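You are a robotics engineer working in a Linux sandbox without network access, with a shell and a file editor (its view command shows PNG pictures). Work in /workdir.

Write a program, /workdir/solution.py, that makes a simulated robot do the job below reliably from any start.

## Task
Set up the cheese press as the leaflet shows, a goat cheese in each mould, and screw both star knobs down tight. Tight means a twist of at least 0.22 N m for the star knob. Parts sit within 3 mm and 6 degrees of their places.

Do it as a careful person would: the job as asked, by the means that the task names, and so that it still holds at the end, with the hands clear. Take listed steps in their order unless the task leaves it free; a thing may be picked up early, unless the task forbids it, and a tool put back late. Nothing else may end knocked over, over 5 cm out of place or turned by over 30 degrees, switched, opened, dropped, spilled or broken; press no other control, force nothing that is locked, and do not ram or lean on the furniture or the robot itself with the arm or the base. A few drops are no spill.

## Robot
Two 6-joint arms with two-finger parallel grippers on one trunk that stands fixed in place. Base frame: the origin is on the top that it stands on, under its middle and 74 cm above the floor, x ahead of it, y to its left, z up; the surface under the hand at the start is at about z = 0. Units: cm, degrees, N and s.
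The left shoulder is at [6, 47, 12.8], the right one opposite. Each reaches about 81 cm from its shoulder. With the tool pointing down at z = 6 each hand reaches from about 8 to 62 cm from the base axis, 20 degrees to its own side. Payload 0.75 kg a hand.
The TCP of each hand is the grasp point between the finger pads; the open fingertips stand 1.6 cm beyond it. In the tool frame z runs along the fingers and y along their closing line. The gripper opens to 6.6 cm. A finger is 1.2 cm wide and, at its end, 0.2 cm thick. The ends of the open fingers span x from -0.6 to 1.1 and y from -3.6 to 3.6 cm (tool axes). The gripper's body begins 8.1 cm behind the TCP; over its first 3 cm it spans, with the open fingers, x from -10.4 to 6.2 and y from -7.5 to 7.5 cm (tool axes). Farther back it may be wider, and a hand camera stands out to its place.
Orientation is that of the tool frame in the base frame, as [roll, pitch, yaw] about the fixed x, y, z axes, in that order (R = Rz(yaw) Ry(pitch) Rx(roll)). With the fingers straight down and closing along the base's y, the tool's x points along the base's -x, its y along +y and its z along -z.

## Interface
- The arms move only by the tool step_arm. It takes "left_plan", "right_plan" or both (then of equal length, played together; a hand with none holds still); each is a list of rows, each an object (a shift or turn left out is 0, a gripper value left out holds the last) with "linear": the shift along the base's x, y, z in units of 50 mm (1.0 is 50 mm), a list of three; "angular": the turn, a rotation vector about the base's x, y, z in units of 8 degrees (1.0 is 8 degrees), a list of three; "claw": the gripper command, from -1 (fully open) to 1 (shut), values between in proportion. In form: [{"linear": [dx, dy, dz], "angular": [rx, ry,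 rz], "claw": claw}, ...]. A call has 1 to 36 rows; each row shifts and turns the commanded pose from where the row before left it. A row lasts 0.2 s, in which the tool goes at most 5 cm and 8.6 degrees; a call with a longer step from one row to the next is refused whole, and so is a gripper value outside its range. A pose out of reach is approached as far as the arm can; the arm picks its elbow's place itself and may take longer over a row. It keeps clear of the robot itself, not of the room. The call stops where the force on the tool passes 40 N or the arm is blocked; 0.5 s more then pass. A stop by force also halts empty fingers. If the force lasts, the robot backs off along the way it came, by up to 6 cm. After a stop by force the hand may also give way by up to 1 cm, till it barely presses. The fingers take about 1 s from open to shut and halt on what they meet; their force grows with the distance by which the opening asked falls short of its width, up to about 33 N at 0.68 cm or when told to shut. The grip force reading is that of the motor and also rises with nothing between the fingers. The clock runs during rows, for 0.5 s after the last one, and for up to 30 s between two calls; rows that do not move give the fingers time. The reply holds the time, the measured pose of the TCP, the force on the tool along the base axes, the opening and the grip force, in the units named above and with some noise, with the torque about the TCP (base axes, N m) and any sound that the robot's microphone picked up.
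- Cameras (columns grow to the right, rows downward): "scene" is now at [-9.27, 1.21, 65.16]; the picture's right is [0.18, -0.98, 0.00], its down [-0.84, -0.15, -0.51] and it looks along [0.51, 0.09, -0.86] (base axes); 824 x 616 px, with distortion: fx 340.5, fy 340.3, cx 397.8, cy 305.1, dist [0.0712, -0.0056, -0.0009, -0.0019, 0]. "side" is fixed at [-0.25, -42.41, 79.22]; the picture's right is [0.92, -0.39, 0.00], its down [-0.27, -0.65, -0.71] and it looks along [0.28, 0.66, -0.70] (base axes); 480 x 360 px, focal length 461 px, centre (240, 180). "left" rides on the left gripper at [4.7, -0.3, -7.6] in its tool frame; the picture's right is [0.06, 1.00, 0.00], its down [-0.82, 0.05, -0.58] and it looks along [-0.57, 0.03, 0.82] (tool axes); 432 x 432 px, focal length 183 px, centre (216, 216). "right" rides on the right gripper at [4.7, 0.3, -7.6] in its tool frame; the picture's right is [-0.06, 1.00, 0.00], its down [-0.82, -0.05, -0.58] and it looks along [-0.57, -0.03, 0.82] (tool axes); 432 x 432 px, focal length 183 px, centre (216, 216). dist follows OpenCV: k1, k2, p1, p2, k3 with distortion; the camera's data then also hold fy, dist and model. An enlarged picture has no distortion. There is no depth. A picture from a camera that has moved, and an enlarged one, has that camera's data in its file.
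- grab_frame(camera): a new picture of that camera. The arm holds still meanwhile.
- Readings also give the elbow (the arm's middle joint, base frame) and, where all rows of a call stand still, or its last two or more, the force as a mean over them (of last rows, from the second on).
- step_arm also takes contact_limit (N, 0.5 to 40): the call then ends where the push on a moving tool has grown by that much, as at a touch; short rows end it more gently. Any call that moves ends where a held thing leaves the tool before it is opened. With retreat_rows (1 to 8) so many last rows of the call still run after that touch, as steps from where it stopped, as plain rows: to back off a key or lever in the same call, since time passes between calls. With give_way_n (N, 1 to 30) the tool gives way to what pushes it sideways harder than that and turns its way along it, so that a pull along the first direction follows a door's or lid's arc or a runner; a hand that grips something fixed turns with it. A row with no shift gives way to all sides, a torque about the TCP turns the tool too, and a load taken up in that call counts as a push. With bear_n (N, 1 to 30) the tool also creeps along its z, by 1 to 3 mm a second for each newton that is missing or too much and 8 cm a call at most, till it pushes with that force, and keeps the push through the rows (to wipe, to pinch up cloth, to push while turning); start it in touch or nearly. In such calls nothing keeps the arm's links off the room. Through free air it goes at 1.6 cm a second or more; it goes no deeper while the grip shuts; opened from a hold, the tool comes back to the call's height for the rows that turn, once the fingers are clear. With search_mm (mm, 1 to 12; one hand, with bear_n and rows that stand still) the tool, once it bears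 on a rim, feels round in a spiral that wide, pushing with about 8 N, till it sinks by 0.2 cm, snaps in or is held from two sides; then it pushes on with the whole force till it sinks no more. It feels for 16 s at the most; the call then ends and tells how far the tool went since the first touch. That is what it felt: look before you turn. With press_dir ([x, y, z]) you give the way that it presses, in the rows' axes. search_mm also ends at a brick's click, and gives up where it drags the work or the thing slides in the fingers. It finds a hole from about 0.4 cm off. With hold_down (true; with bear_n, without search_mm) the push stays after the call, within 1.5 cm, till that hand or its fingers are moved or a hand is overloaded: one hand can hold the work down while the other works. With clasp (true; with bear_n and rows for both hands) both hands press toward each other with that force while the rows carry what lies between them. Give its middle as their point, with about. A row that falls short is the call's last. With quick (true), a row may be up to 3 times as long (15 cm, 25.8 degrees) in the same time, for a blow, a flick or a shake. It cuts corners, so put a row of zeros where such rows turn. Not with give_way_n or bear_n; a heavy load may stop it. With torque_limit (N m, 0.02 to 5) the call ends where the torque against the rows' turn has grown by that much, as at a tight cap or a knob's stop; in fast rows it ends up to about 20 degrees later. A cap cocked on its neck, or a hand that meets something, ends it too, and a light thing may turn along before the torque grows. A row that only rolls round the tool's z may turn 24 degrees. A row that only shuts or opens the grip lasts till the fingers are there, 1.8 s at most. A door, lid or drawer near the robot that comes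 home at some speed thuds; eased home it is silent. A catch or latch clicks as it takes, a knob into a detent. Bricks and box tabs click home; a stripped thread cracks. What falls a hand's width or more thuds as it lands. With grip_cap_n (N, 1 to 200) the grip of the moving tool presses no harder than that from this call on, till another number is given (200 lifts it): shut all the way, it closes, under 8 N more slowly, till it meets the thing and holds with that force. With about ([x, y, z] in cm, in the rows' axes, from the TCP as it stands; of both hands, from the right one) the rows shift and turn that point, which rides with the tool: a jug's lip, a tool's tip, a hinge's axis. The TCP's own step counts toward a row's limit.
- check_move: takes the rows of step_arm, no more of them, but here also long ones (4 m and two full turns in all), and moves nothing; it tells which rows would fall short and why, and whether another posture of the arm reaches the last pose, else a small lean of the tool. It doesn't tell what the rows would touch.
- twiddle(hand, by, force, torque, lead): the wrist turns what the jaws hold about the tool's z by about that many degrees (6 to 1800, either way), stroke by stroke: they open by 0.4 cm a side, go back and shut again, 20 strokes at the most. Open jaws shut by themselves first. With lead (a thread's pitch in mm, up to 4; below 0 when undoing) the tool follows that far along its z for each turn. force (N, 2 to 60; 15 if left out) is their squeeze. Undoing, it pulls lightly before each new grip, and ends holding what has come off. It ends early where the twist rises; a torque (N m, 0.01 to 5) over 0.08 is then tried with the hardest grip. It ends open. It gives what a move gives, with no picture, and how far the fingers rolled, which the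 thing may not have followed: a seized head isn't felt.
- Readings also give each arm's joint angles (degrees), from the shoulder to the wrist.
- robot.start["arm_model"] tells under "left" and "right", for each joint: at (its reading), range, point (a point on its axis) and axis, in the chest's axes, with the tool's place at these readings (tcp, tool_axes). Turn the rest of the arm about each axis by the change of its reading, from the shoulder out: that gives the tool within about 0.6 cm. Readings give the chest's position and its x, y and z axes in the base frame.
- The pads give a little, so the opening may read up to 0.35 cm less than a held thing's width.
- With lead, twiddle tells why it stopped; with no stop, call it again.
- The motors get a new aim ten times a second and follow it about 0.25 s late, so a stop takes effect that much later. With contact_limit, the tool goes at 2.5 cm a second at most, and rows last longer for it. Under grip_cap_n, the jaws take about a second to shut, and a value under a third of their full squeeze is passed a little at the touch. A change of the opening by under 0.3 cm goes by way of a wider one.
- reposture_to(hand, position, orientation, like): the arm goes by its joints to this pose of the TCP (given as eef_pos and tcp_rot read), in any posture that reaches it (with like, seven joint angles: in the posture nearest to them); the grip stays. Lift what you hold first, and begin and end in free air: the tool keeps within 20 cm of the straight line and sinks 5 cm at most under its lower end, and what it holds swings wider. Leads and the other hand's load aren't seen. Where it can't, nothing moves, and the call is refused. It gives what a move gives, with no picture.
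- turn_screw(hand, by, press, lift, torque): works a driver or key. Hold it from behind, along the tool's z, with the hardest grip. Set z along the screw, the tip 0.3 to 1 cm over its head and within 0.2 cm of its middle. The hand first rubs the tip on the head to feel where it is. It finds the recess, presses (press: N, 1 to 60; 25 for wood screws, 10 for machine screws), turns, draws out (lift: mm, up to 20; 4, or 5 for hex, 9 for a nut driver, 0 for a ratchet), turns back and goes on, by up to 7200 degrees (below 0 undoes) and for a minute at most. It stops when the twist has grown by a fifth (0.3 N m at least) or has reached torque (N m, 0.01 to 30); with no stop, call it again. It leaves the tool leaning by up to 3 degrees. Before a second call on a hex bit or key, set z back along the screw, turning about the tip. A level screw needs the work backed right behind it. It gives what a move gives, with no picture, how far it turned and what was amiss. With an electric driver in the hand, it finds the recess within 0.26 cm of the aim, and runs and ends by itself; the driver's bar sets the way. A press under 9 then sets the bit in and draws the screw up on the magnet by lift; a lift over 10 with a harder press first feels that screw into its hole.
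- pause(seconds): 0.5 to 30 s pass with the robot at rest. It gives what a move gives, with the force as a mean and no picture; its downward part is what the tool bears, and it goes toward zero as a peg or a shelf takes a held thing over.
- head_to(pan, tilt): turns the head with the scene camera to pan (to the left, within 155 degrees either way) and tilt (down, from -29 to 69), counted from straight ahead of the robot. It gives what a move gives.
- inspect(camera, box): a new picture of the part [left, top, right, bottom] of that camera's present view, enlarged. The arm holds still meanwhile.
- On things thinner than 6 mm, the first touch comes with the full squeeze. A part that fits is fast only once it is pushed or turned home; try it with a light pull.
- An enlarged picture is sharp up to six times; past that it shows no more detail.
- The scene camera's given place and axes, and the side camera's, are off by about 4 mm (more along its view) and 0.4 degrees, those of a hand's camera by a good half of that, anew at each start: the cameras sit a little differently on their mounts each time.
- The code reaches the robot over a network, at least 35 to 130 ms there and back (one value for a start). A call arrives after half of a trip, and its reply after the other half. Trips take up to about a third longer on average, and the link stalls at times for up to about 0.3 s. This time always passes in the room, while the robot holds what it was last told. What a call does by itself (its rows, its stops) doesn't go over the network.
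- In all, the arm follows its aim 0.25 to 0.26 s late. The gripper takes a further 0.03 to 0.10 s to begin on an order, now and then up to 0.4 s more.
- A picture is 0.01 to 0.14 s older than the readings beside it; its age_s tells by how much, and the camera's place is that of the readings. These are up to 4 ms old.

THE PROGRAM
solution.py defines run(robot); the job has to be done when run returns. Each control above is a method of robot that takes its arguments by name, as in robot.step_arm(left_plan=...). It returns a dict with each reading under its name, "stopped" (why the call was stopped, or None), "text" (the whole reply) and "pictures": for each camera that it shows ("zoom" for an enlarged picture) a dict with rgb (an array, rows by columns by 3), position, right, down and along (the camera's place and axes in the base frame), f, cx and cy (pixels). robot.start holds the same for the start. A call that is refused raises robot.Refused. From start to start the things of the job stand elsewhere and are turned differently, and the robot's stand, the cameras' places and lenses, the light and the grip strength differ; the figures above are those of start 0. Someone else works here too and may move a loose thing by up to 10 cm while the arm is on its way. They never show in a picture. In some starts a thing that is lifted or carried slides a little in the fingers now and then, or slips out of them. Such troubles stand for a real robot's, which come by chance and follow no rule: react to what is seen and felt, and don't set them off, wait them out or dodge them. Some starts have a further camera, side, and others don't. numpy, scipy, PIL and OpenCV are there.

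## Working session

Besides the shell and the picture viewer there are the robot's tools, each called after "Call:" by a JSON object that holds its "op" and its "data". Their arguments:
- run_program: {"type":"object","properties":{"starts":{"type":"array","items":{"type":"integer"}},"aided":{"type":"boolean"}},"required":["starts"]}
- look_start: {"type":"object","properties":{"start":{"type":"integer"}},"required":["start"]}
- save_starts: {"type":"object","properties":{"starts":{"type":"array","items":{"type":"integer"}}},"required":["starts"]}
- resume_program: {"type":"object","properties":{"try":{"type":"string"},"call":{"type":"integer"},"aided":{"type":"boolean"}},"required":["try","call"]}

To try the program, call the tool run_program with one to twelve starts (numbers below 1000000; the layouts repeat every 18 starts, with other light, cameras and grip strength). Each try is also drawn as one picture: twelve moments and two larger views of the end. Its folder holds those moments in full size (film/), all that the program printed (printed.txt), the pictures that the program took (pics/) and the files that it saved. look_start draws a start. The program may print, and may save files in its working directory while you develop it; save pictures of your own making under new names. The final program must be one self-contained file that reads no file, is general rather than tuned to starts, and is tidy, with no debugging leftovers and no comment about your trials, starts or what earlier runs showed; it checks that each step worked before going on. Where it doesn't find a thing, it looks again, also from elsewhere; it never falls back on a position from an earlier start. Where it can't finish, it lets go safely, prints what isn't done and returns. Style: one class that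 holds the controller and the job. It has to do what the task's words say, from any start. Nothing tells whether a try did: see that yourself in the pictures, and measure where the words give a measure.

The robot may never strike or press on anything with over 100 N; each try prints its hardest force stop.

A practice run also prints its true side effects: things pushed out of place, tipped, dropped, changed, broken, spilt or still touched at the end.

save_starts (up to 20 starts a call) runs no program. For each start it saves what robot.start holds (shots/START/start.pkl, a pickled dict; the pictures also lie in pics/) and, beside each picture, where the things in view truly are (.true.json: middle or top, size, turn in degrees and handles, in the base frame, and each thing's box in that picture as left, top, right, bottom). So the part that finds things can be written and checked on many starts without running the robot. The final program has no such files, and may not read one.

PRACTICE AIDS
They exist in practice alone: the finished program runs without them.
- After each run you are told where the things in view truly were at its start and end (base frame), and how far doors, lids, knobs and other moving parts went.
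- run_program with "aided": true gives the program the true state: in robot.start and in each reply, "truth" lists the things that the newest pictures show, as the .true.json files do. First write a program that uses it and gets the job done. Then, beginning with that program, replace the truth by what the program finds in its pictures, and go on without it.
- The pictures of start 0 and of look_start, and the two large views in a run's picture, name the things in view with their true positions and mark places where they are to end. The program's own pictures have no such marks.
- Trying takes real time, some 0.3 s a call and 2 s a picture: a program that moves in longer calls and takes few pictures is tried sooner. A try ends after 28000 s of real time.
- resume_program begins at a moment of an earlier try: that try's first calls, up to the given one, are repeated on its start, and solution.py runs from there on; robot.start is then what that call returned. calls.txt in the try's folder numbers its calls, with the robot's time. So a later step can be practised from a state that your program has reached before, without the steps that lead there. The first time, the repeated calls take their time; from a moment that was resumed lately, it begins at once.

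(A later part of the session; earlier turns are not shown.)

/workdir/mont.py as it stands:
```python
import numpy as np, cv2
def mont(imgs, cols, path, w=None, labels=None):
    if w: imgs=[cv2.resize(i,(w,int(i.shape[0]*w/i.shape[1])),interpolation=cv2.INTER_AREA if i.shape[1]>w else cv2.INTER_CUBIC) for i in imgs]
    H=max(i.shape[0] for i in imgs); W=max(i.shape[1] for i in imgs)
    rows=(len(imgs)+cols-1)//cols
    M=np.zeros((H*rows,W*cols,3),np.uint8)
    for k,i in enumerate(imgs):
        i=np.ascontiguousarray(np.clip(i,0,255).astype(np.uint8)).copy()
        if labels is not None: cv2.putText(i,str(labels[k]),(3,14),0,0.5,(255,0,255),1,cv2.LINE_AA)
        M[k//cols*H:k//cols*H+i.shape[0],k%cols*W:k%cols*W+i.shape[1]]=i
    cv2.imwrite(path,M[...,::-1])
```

Call:
{"op": "run_program", "data": {"starts": [3,4,8,9,13,17]}}

```text
start 3: the program ran to its end; ended at 90 s after 108 calls; force stops 0; side effects: none; picture: runs/005_start3/film.png
truly, at the start (base frame, cm): press base middle [17.5, 4.7, 9.4], turned -108.0 degrees; drain plate middle [33.5, 0.4, 1.5], turned -87.0 degrees; cheese mould middle [18.3, 26.1, 2.8], turned -88.0 degrees; goat cheese middle [20.5, 36.0, 3.1], turned -90.0 degrees; follower middle [20.0, 45.3, 2.0], turned -52.0 degrees; cheese mould middle [26.3, 27.0, 2.8], turned -85.0 degrees; goat cheese middle [28.5, 36.0, 3.1], turned -90.0 degrees; follower middle [30.0, 47.2, 2.0], turned -87.0 degrees; cheese mould middle [36.3, 26.1, 2.8], turned -96.0 degrees; goat cheese middle [36.5, 36.0, 3.1], turned -90.0 degrees; follower middle [39.5, 49.0, 2.0], turned -112.0 degrees; press bar middle [46.8, 1.9, 0.8], turned -90.0 degrees; spring collar middle [37.3, -15.2, 0.4], turned -95.0 degrees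; spring collar middle [41.4, 3.4, 0.4], turned -99.0 degrees; spring middle [40.3, 15.4, 1.8], turned -86.0 degrees; spring collar middle [41.1, -2.6, 0.4], turned -104.0 degrees
truly, at the end (base frame, cm): press base middle [17.5, 4.7, 9.4], turned -108.0 degrees; drain plate middle [33.5, 0.4, 1.5], turned -87.0 degrees; cheese mould middle [18.3, 26.1, 2.8], turned -88.0 degrees; goat cheese middle [20.5, 36.0, 3.1], turned -90.0 degrees; follower middle [20.0, 45.3, 2.0], turned -52.0 degrees; cheese mould middle [26.3, 27.0, 2.8], turned -85.0 degrees; goat cheese middle [28.5, 36.0, 3.1], turned -90.0 degrees; follower middle [30.0, 47.2, 2.0], turned -87.0 degrees; cheese mould middle [36.3, 26.1, 2.8], turned -96.0 degrees; goat cheese middle [36.5, 36.0, 3.1], turned -90.0 degrees; follower middle [39.5, 49.0, 2.0], turned -112.0 degrees; press bar middle [46.8, 1.9, 0.8], turned -90.0 degrees; spring collar middle [37.3, -15.2, 0.4], turned -95.0 degrees; spring collar middle [41.4, 3.4, 0.4], turned -99.0 degrees; spring middle [40.3, 15.4, 1.8], turned -86.0 degrees; spring collar middle [41.1, -2.6, 0.4], turned -104.0 degrees

start 4: the program ran to its end; ended at 88 s after 108 calls; force stops 0; side effects: none; picture: runs/005_start4/film.png
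truly, at the start (base frame, cm): press base middle [17.6, 2.6, 9.4], turned -87.0 degrees; drain plate middle [30.7, -5.6, 1.5], turned -88.0 degrees; cheese mould middle [17.7, 23.4, 2.8], turned -83.0 degrees; goat cheese middle [18.0, 35.8, 3.1], turned -91.0 degrees; follower middle [20.8, 48.4, 2.0], turned -82.0 degrees; cheese mould middle [28.9, 26.3, 2.8], turned -83.0 degrees; goat cheese middle [26.0, 35.7, 3.1], turned -91.0 degrees; follower middle [28.6, 44.8, 2.0], turned -118.0 degrees; cheese mould middle [36.5, 26.6, 2.8], turned -90.0 degrees; goat cheese middle [34.0, 35.5, 3.1], turned -91.0 degrees; follower middle [40.2, 45.2, 2.0], turned -82.0 degrees; press bar middle [46.7, 4.1, 0.8], turned -89.0 degrees; spring collar middle [38.7, -12.9, 0.4], turned -113.0 degrees; spring collar middle [39.4, 1.4, 0.4], turned -110.0 degrees; spring middle [37.2, 17.8, 1.8], turned -102.0 degrees; spring collar middle [41.2, -6.3, 0.4], turned -98.0 degrees
truly, at the end (base frame, cm): press base middle [17.6, 2.6, 9.4], turned -87.0 degrees; drain plate middle [30.7, -5.6, 1.5], turned -88.0 degrees; cheese mould middle [17.7, 23.4, 2.8], turned -83.0 degrees; goat cheese middle [18.0, 35.8, 3.1], turned -91.0 degrees; follower middle [20.8, 48.4, 2.0], turned -82.0 degrees; cheese mould middle [28.9, 26.3, 2.8], turned -83.0 degrees; goat cheese middle [26.0, 35.7, 3.1], turned -91.0 degrees; follower middle [28.6, 44.8, 2.0], turned -118.0 degrees; cheese mould middle [36.5, 26.6, 2.8], turned -90.0 degrees; goat cheese middle [34.0, 35.5, 3.1], turned -91.0 degrees; follower middle [40.2, 45.2, 2.0], turned -82.0 degrees; press bar middle [46.7, 4.1, 0.8], turned -89.0 degrees; spring collar middle [38.7, -12.9, 0.4], turned -113.0 degrees;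 spring collar middle [39.4, 1.4, 0.4], turned -110.0 degrees; spring middle [37.2, 17.8, 1.8], turned -102.0 degrees; spring collar middle [41.2, -6.3, 0.4], turned -98.0 degrees

start 8: the program ran to its end; ended at 86 s after 108 calls; force stops 0; side effects: none; picture: runs/005_start8/film.png
truly, at the start (base frame, cm): press base middle [16.9, 3.4, 9.4], turned -74.0 degrees; drain plate middle [33.0, 0.2, 1.5], turned -94.0 degrees; cheese mould middle [16.7, 26.0, 2.8], turned -65.0 degrees; goat cheese middle [19.0, 36.3, 3.1], turned -89.0 degrees; follower middle [20.3, 46.6, 2.0], turned -64.0 degrees; cheese mould middle [25.5, 26.5, 2.8], turned -69.0 degrees; goat cheese middle [27.0, 36.5, 3.1], turned -89.0 degrees; follower middle [28.7, 45.3, 2.0], turned -94.0 degrees; cheese mould middle [34.4, 26.5, 2.8], turned -97.0 degrees; goat cheese middle [35.0, 36.7, 3.1], turned -89.0 degrees; follower middle [37.0, 49.8, 2.0], turned -118.0 degrees; press bar middle [46.5, -0.2, 0.8], turned -91.0 degrees; spring collar middle [29.6, -21.0, 0.4], turned -103.0 degrees; spring collar middle [40.2, 3.6, 0.4], turned -81.0 degrees; spring middle [39.6, 15.4, 1.8], turned -123.0 degrees; spring collar middle [40.7, -1.5, 0.4], turned -90.0 degrees
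truly, at the end (base frame, cm): press base middle [16.9, 3.4, 9.4], turned -74.0 degrees; drain plate middle [33.0, 0.2, 1.5], turned -94.0 degrees; cheese mould middle [16.7, 26.0, 2.8], turned -65.0 degrees; goat cheese middle [19.0, 36.3, 3.1], turned -89.0 degrees; follower middle [20.3, 46.6, 2.0], turned -64.0 degrees; cheese mould middle [25.5, 26.5, 2.8], turned -69.0 degrees; goat cheese middle [27.0, 36.5, 3.1], turned -89.0 degrees; follower middle [28.7, 45.3, 2.0], turned -94.0 degrees; cheese mould middle [34.4, 26.5, 2.8], turned -97.0 degrees; goat cheese middle [35.0, 36.7, 3.1], turned -89.0 degrees; follower middle [37.0, 49.8, 2.0], turned -118.0 degrees; press bar middle [46.5, -0.2, 0.8], turned -91.0 degrees; spring collar middle [29.6, -21.0, 0.4], turned -103.0 degrees; spring collar middle [40.2, 3.6, 0.4], turned -81.0 degrees; spring middle [39.6, 15.4, 1.8], turned -123.0 degrees; spring collar middle [40.7, -1.5, 0.4], turned -90.0 degrees

start 9: the program ran to its end; ended at 87 s after 108 calls; force stops 0; side effects: none; picture: runs/005_start9/film.png
truly, at the start (base frame, cm): press base middle [20.5, 5.4, 9.4], turned -95.0 degrees; drain plate middle [33.2, -2.2, 1.5], turned -92.0 degrees; cheese mould middle [8.5, 15.8, 2.8], turned -107.0 degrees; goat cheese middle [19.1, 36.1, 3.1], turned -89.0 degrees; follower middle [19.7, 49.9, 2.0], turned -103.0 degrees; cheese mould middle [26.9, 26.1, 2.8], turned -93.0 degrees; goat cheese middle [27.1, 36.2, 3.1], turned -89.0 degrees; follower middle [28.7, 47.9, 2.0], turned -86.0 degrees; cheese mould middle [35.8, 25.8, 2.8], turned -80.0 degrees; goat cheese middle [35.1, 36.4, 3.1], turned -89.0 degrees; follower middle [46.1, 42.0, 2.0], turned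 -109.0 degrees; press bar middle [47.0, 0.0, 0.8], turned -93.0 degrees; spring collar middle [37.5, -16.8, 0.4], turned -60.0 degrees; spring collar middle [40.7, 3.9, 0.4], turned -94.0 degrees; spring middle [38.4, 14.2, 1.8], turned -90.0 degrees; spring collar middle [40.1, -1.5, 0.4], turned -84.0 degrees
truly, at the end (base frame, cm): press base middle [20.5, 5.4, 9.4], turned -95.0 degrees; drain plate middle [33.2, -2.2, 1.5], turned -92.0 degrees; cheese mould middle [8.5, 15.8, 2.8], turned -107.0 degrees; goat cheese middle [19.1, 36.1, 3.1], turned -89.0 degrees; follower middle [19.7, 49.9, 2.0], turned -103.0 degrees; cheese mould middle [26.9, 26.1, 2.8], turned -93.0 degrees; goat cheese middle [27.1, 36.2, 3.1], turned -89.0 degrees; follower middle [28.7, 47.9, 2.0], turned -86.0 degrees; cheese mould middle [35.8, 25.8, 2.8], turned -80.0 degrees; goat cheese middle [35.1, 36.4, 3.1], turned -89.0 degrees; follower middle [46.1, 42.0, 2.0], turned -109.0 degrees; press bar middle [47.0, 0.0, 0.8], turned -93.0 degrees; spring collar middle [37.5, -16.8, 0.4], turned -60.0 degrees; spring collar middle [40.7, 3.9, 0.4], turned -94.0 degrees; spring middle [38.4, 14.2, 1.8], turned -90.0 degrees; spring collar middle [40.1, -1.5, 0.4], turned -84.0 degrees

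start 13: the program ran to its end; ended at 82 s after 108 calls; force stops 0; side effects: none; picture: runs/005_start13/film.png
truly, at the start (base frame, cm): press base middle [17.8, 5.7, 9.4], turned -94.0 degrees; drain plate middle [31.1, -4.6, 1.5], turned -84.0 degrees; cheese mould middle [14.5, 27.6, 2.8], turned -93.0 degrees; goat cheese middle [21.7, 36.6, 3.1], turned -91.0 degrees; follower middle [19.1, 49.1, 2.0], turned -125.0 degrees; cheese mould middle [23.7, 26.4, 2.8], turned -92.0 degrees; goat cheese middle [29.7, 36.4, 3.1], turned -91.0 degrees; follower middle [30.0, 46.7, 2.0], turned -87.0 degrees; cheese mould middle [35.6, 25.2, 2.8], turned -92.0 degrees; goat cheese middle [37.7, 36.2, 3.1], turned -91.0 degrees; follower middle [38.9, 46.2, 2.0], turned -74.0 degrees; press bar middle [47.0, 4.5, 0.8], turned -90.0 degrees; spring collar middle [41.4, -11.9, 0.4], turned -93.0 degrees; spring collar middle [39.6, 1.5, 0.4], turned -97.0 degrees; spring middle [31.1, 11.7, 1.8], turned -114.0 degrees; spring collar middle [41.6, -3.9, 0.4], turned -83.0 degrees
truly, at the end (base frame, cm): press base middle [17.8, 5.7, 9.4], turned -94.0 degrees; drain plate middle [31.1, -4.6, 1.5], turned -84.0 degrees; cheese mould middle [14.5, 27.6, 2.8], turned -93.0 degrees; goat cheese middle [21.7, 36.6, 3.1], turned -91.0 degrees; follower middle [19.1, 49.1, 2.0], turned -125.0 degrees; cheese mould middle [23.7, 26.4, 2.8], turned -92.0 degrees; goat cheese middle [29.7, 36.4, 3.1], turned -91.0 degrees; follower middle [30.0, 46.7, 2.0], turned -87.0 degrees; cheese mould middle [35.6, 25.2, 2.8], turned -92.0 degrees; goat cheese middle [37.7, 36.2, 3.1], turned -91.0 degrees; follower middle [38.9, 46.2, 2.0], turned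 -74.0 degrees; press bar middle [47.0, 4.5, 0.8], turned -90.0 degrees; spring collar middle [41.4, -11.9, 0.4], turned -93.0 degrees; spring collar middle [39.6, 1.5, 0.4], turned -97.0 degrees; spring middle [31.1, 11.7, 1.8], turned -114.0 degrees; spring collar middle [41.6, -3.9, 0.4], turned -83.0 degrees

start 17: the program ran to its end; ended at 86 s after 108 calls; force stops 0; side effects: none; picture: runs/005_start17/film.png
truly, at the start (base frame, cm): press base middle [22.6, 0.8, 9.4], turned -91.0 degrees; drain plate middle [34.0, -1.6, 1.5], turned -88.0 degrees; cheese mould middle [21.2, 21.8, 2.8], turned -90.0 degrees; goat cheese middle [21.4, 35.6, 3.1], turned -88.0 degrees; follower middle [20.4, 49.4, 2.0], turned -114.0 degrees; cheese mould middle [28.5, 26.2, 2.8], turned -82.0 degrees; goat cheese middle [29.4, 35.9, 3.1], turned -88.0 degrees; follower middle [27.6, 47.5, 2.0], turned -88.0 degrees; cheese mould middle [41.1, 25.1, 2.8], turned -83.0 degrees; goat cheese middle [37.4, 36.3, 3.1], turned -88.0 degrees; follower middle [34.4, 50.6, 2.0], turned -86.0 degrees; press bar middle [47.0, 4.5, 0.8], turned -90.0 degrees; spring collar middle [33.5, -18.4, 0.4], turned -109.0 degrees; spring collar middle [41.2, 3.6, 0.4], turned -80.0 degrees; spring middle [30.9, 20.2, 1.8], turned -60.0 degrees; spring collar middle [41.8, -1.1, 0.4], turned -91.0 degrees
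truly, at the end (base frame, cm): press base middle [22.6, 0.8, 9.4], turned -91.0 degrees; drain plate middle [34.0, -1.6, 1.5], turned -88.0 degrees; cheese mould middle [21.2, 21.8, 2.8], turned -90.0 degrees; goat cheese middle [21.4, 35.6, 3.1], turned -88.0 degrees; follower middle [20.4, 49.4, 2.0], turned -114.0 degrees; cheese mould middle [28.5, 26.2, 2.8], turned -82.0 degrees; goat cheese middle [29.4, 35.9, 3.1], turned -88.0 degrees; follower middle [27.6, 47.5, 2.0], turned -88.0 degrees; cheese mould middle [41.1, 25.1, 2.8], turned -83.0 degrees; goat cheese middle [37.4, 36.3, 3.1], turned -88.0 degrees; follower middle [34.4, 50.6, 2.0], turned -86.0 degrees; press bar middle [47.0, 4.5, 0.8], turned -90.0 degrees; spring collar middle [33.5, -18.4, 0.4], turned -109.0 degrees; spring collar middle [41.2, 3.6, 0.4], turned -80.0 degrees; spring middle [30.9, 20.2, 1.8], turned -60.0 degrees; spring collar middle [41.8, -1.1, 0.4], turned -91.0 degrees
```

```bash
cd /workdir; cat runs/005*/printed.txt | grep . | head; ls runs/005_start3/pics | head -20 | tr '\n' ' '
```

```text
000_left.json 000_left.png 000_right.json 000_right.png 000_scene.json 000_scene.png 000_side.json 000_side.png 005_scene.json 005_scene.png 006_zoom.json 006_zoom.png 007_zoom.json 007_zoom.png 008_zoom.json 008_zoom.png 010_zoom.json 010_zoom.png 012_zoom.json 012_zoom.png 
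```

```bash
cd /workdir; cat > ld.py <<'E'
import pickle,glob,cv2,numpy as np
def load(run):
    d=pickle.load(open(f'runs/{run}/log.pkl','rb')); fs=sorted(f for f in glob.glob(f'runs/{run}/pics/*.png') if '/000_' not in f)
    assert len(fs)==len(d['log'])
    for l,f in zip(d['log'],fs): l['pic']['rgb']=np.ascontiguousarray(cv2.imread(f)[...,::-1])
    return d['log'],d['start']
E
python3 -c "
from ld import *
from mont import *
L,_=load('005_start8')
ims=[l['pic']['rgb'] for l in L if l['tag']=='hand']
mont(ims,2,'pics/a.png',w=760)
ims=[]
for s in (4,8,9):
    L,_=load(f'005_start{s}')
    ims+=[L[2]['pic']['rgb'][100:532,150:750],[l for l in L if l['tag']=='z'][0]['pic']['rgb'],[l for l in L if l['tag']=='z'][1]['pic']['rgb']]
cv2.imwrite('pics/b.png',np.vstack([np.hstack(ims[i*3:i*3+3]) for i in range(3)])[...,::-1])
"
```

```text
(no output)
```

View /workdir/pics/a.png

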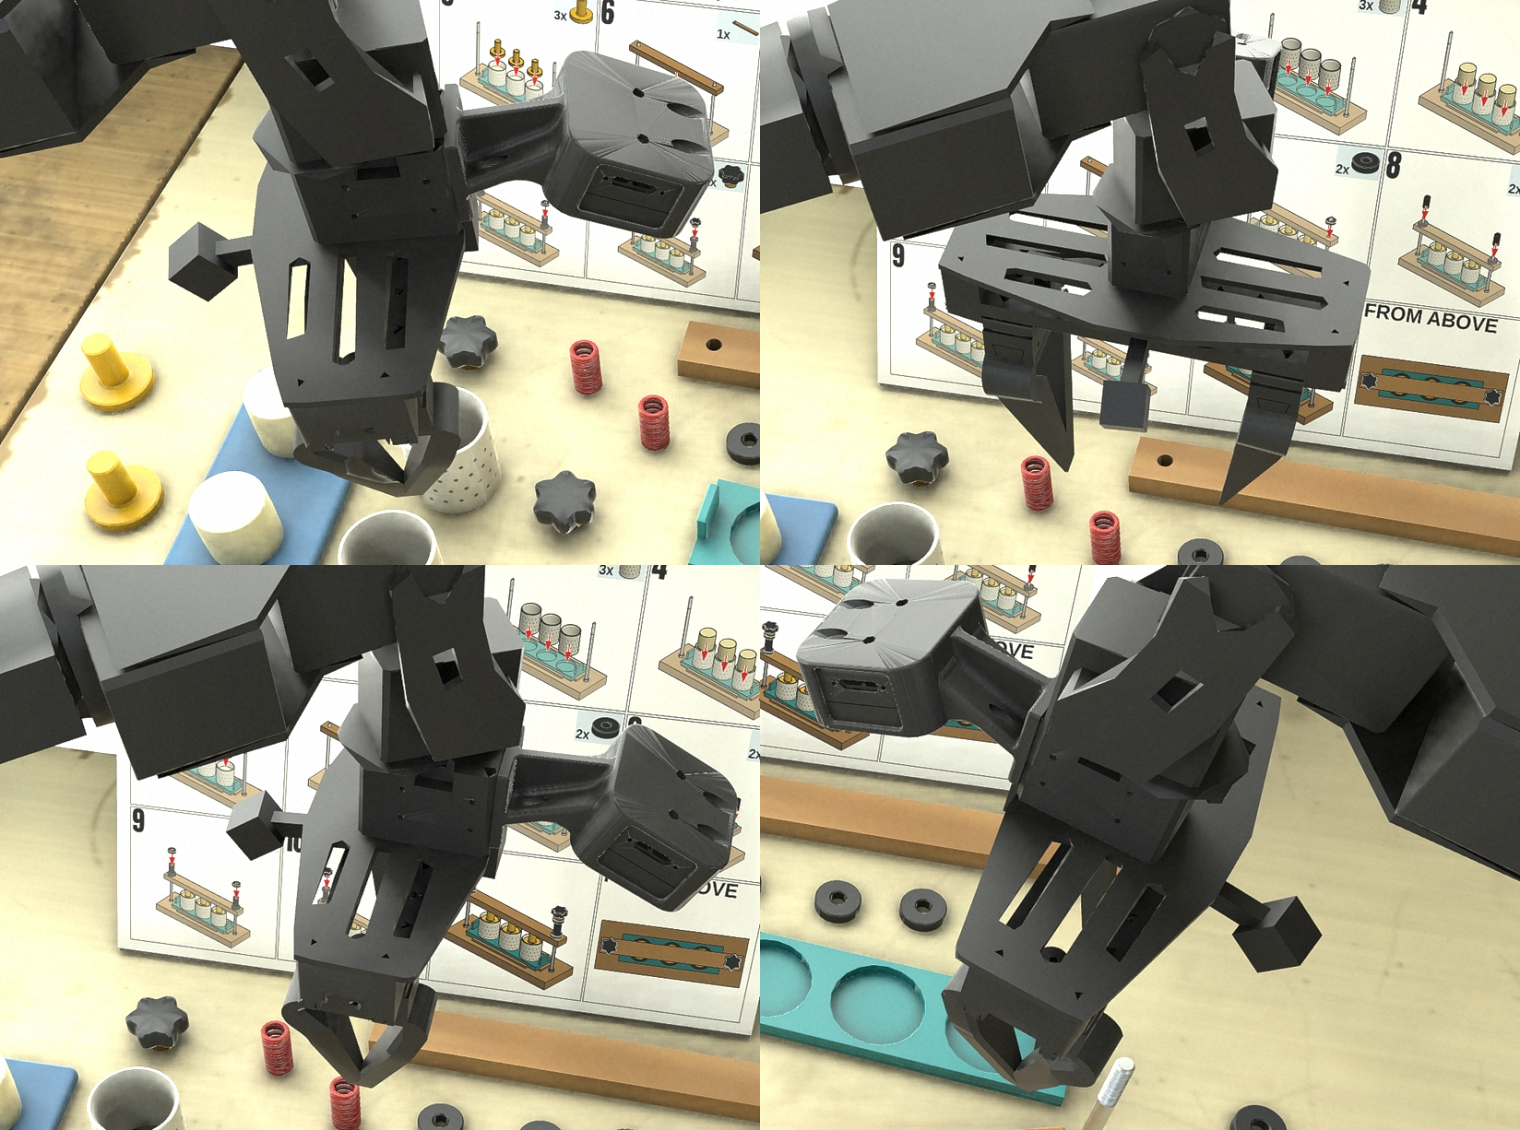

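View /workdir/pics/b.png

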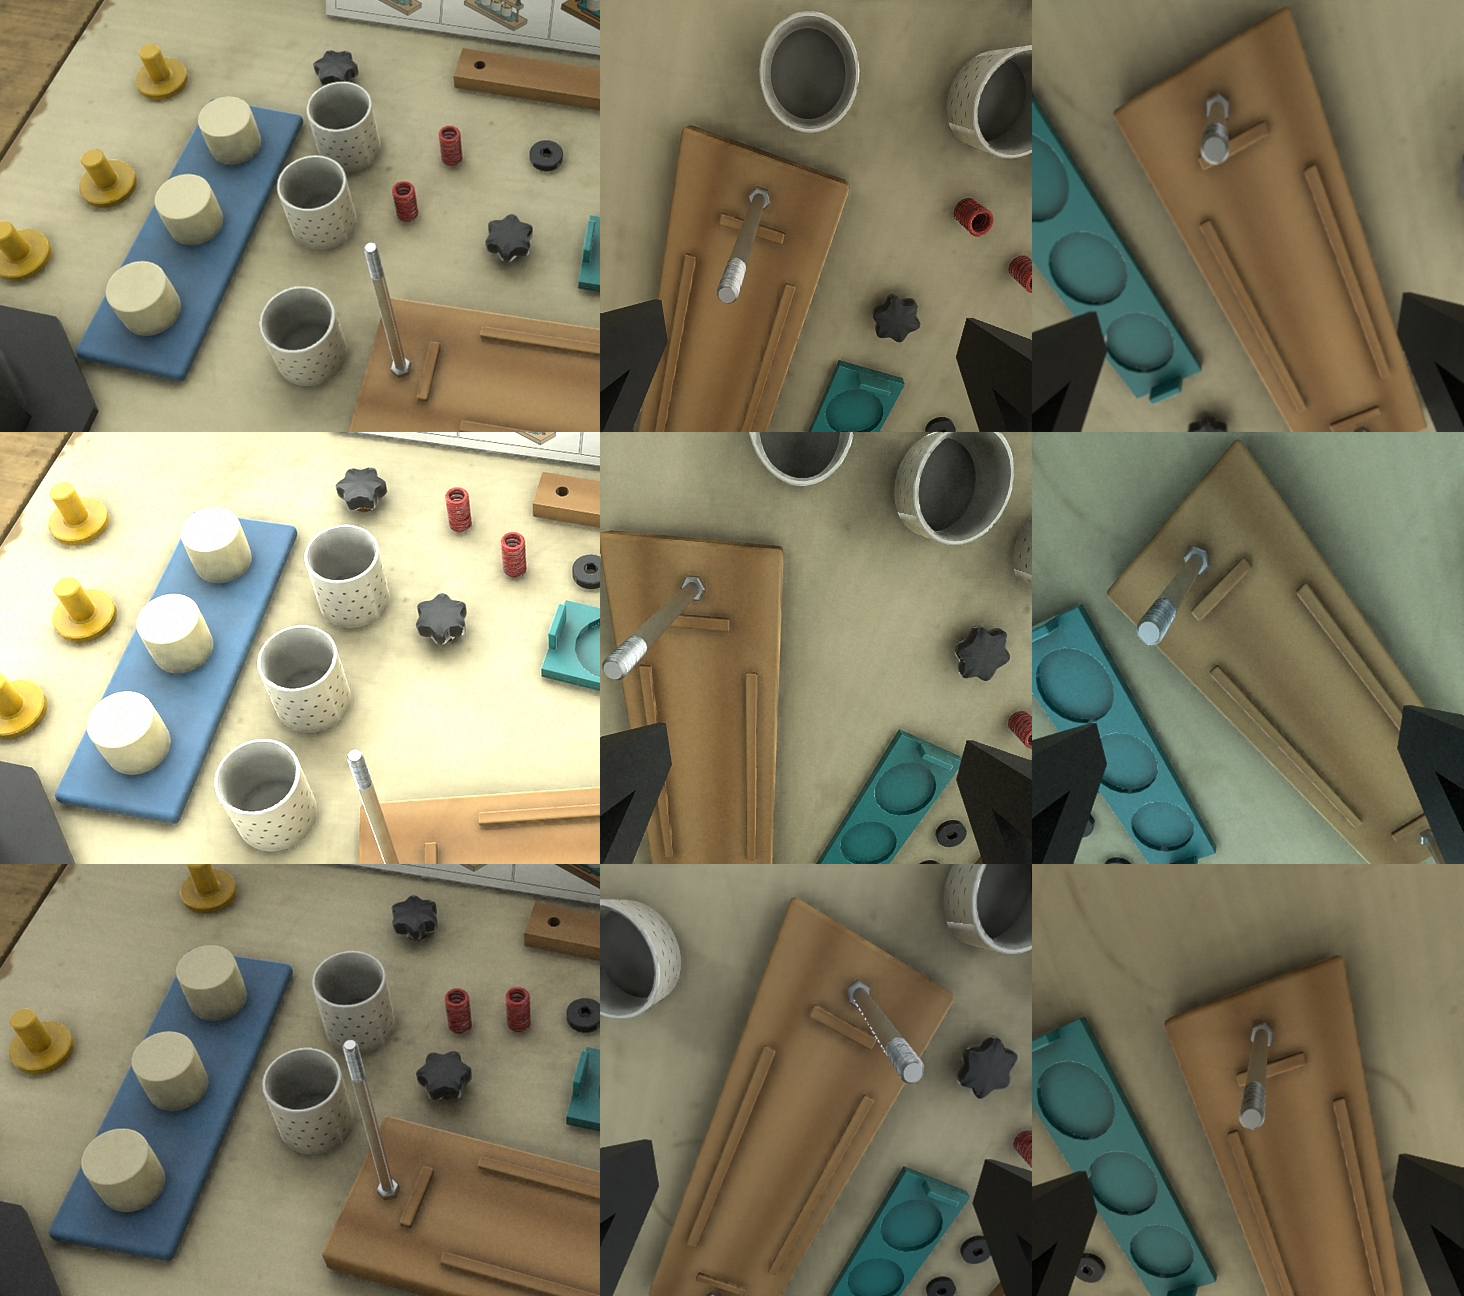

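```bash
cd /workdir
python3 -c "
from ld import *
from mont import *
from vis0 import *
ims=[]
L,_=load('005_start9')
B=[l for l in L if l['tag']=='b']
for s in (9,13,8):
    L,_=load(f'005_start{s}'); B=[l for l in L if l['tag']=='b']
    ims.append(B[3]['pic']['rgb'][:216,100:316])
ims.append(cv2.imread('runs/002_start2/pics/010_zoom.png')[350:520,115:285,::-1])
for s in (8,13):
    L,_=load(f'005_start{s}')
    for z in [l for l in L if l['tag']=='z']: ims.append(np.clip((z['pic']['rgb']/255.)**0.6*255,0,255).astype(np.uint8))
mont(ims,4,'pics/a.png',w=420)
print([ (z['pic']['f'],z['pic']['cx'],z['pic']['cy']) for z in L if z['tag']=='z'])
"
```

```text
[(459.6, 216.0, 391.8), (459.6, 216.0, 391.8)]
```

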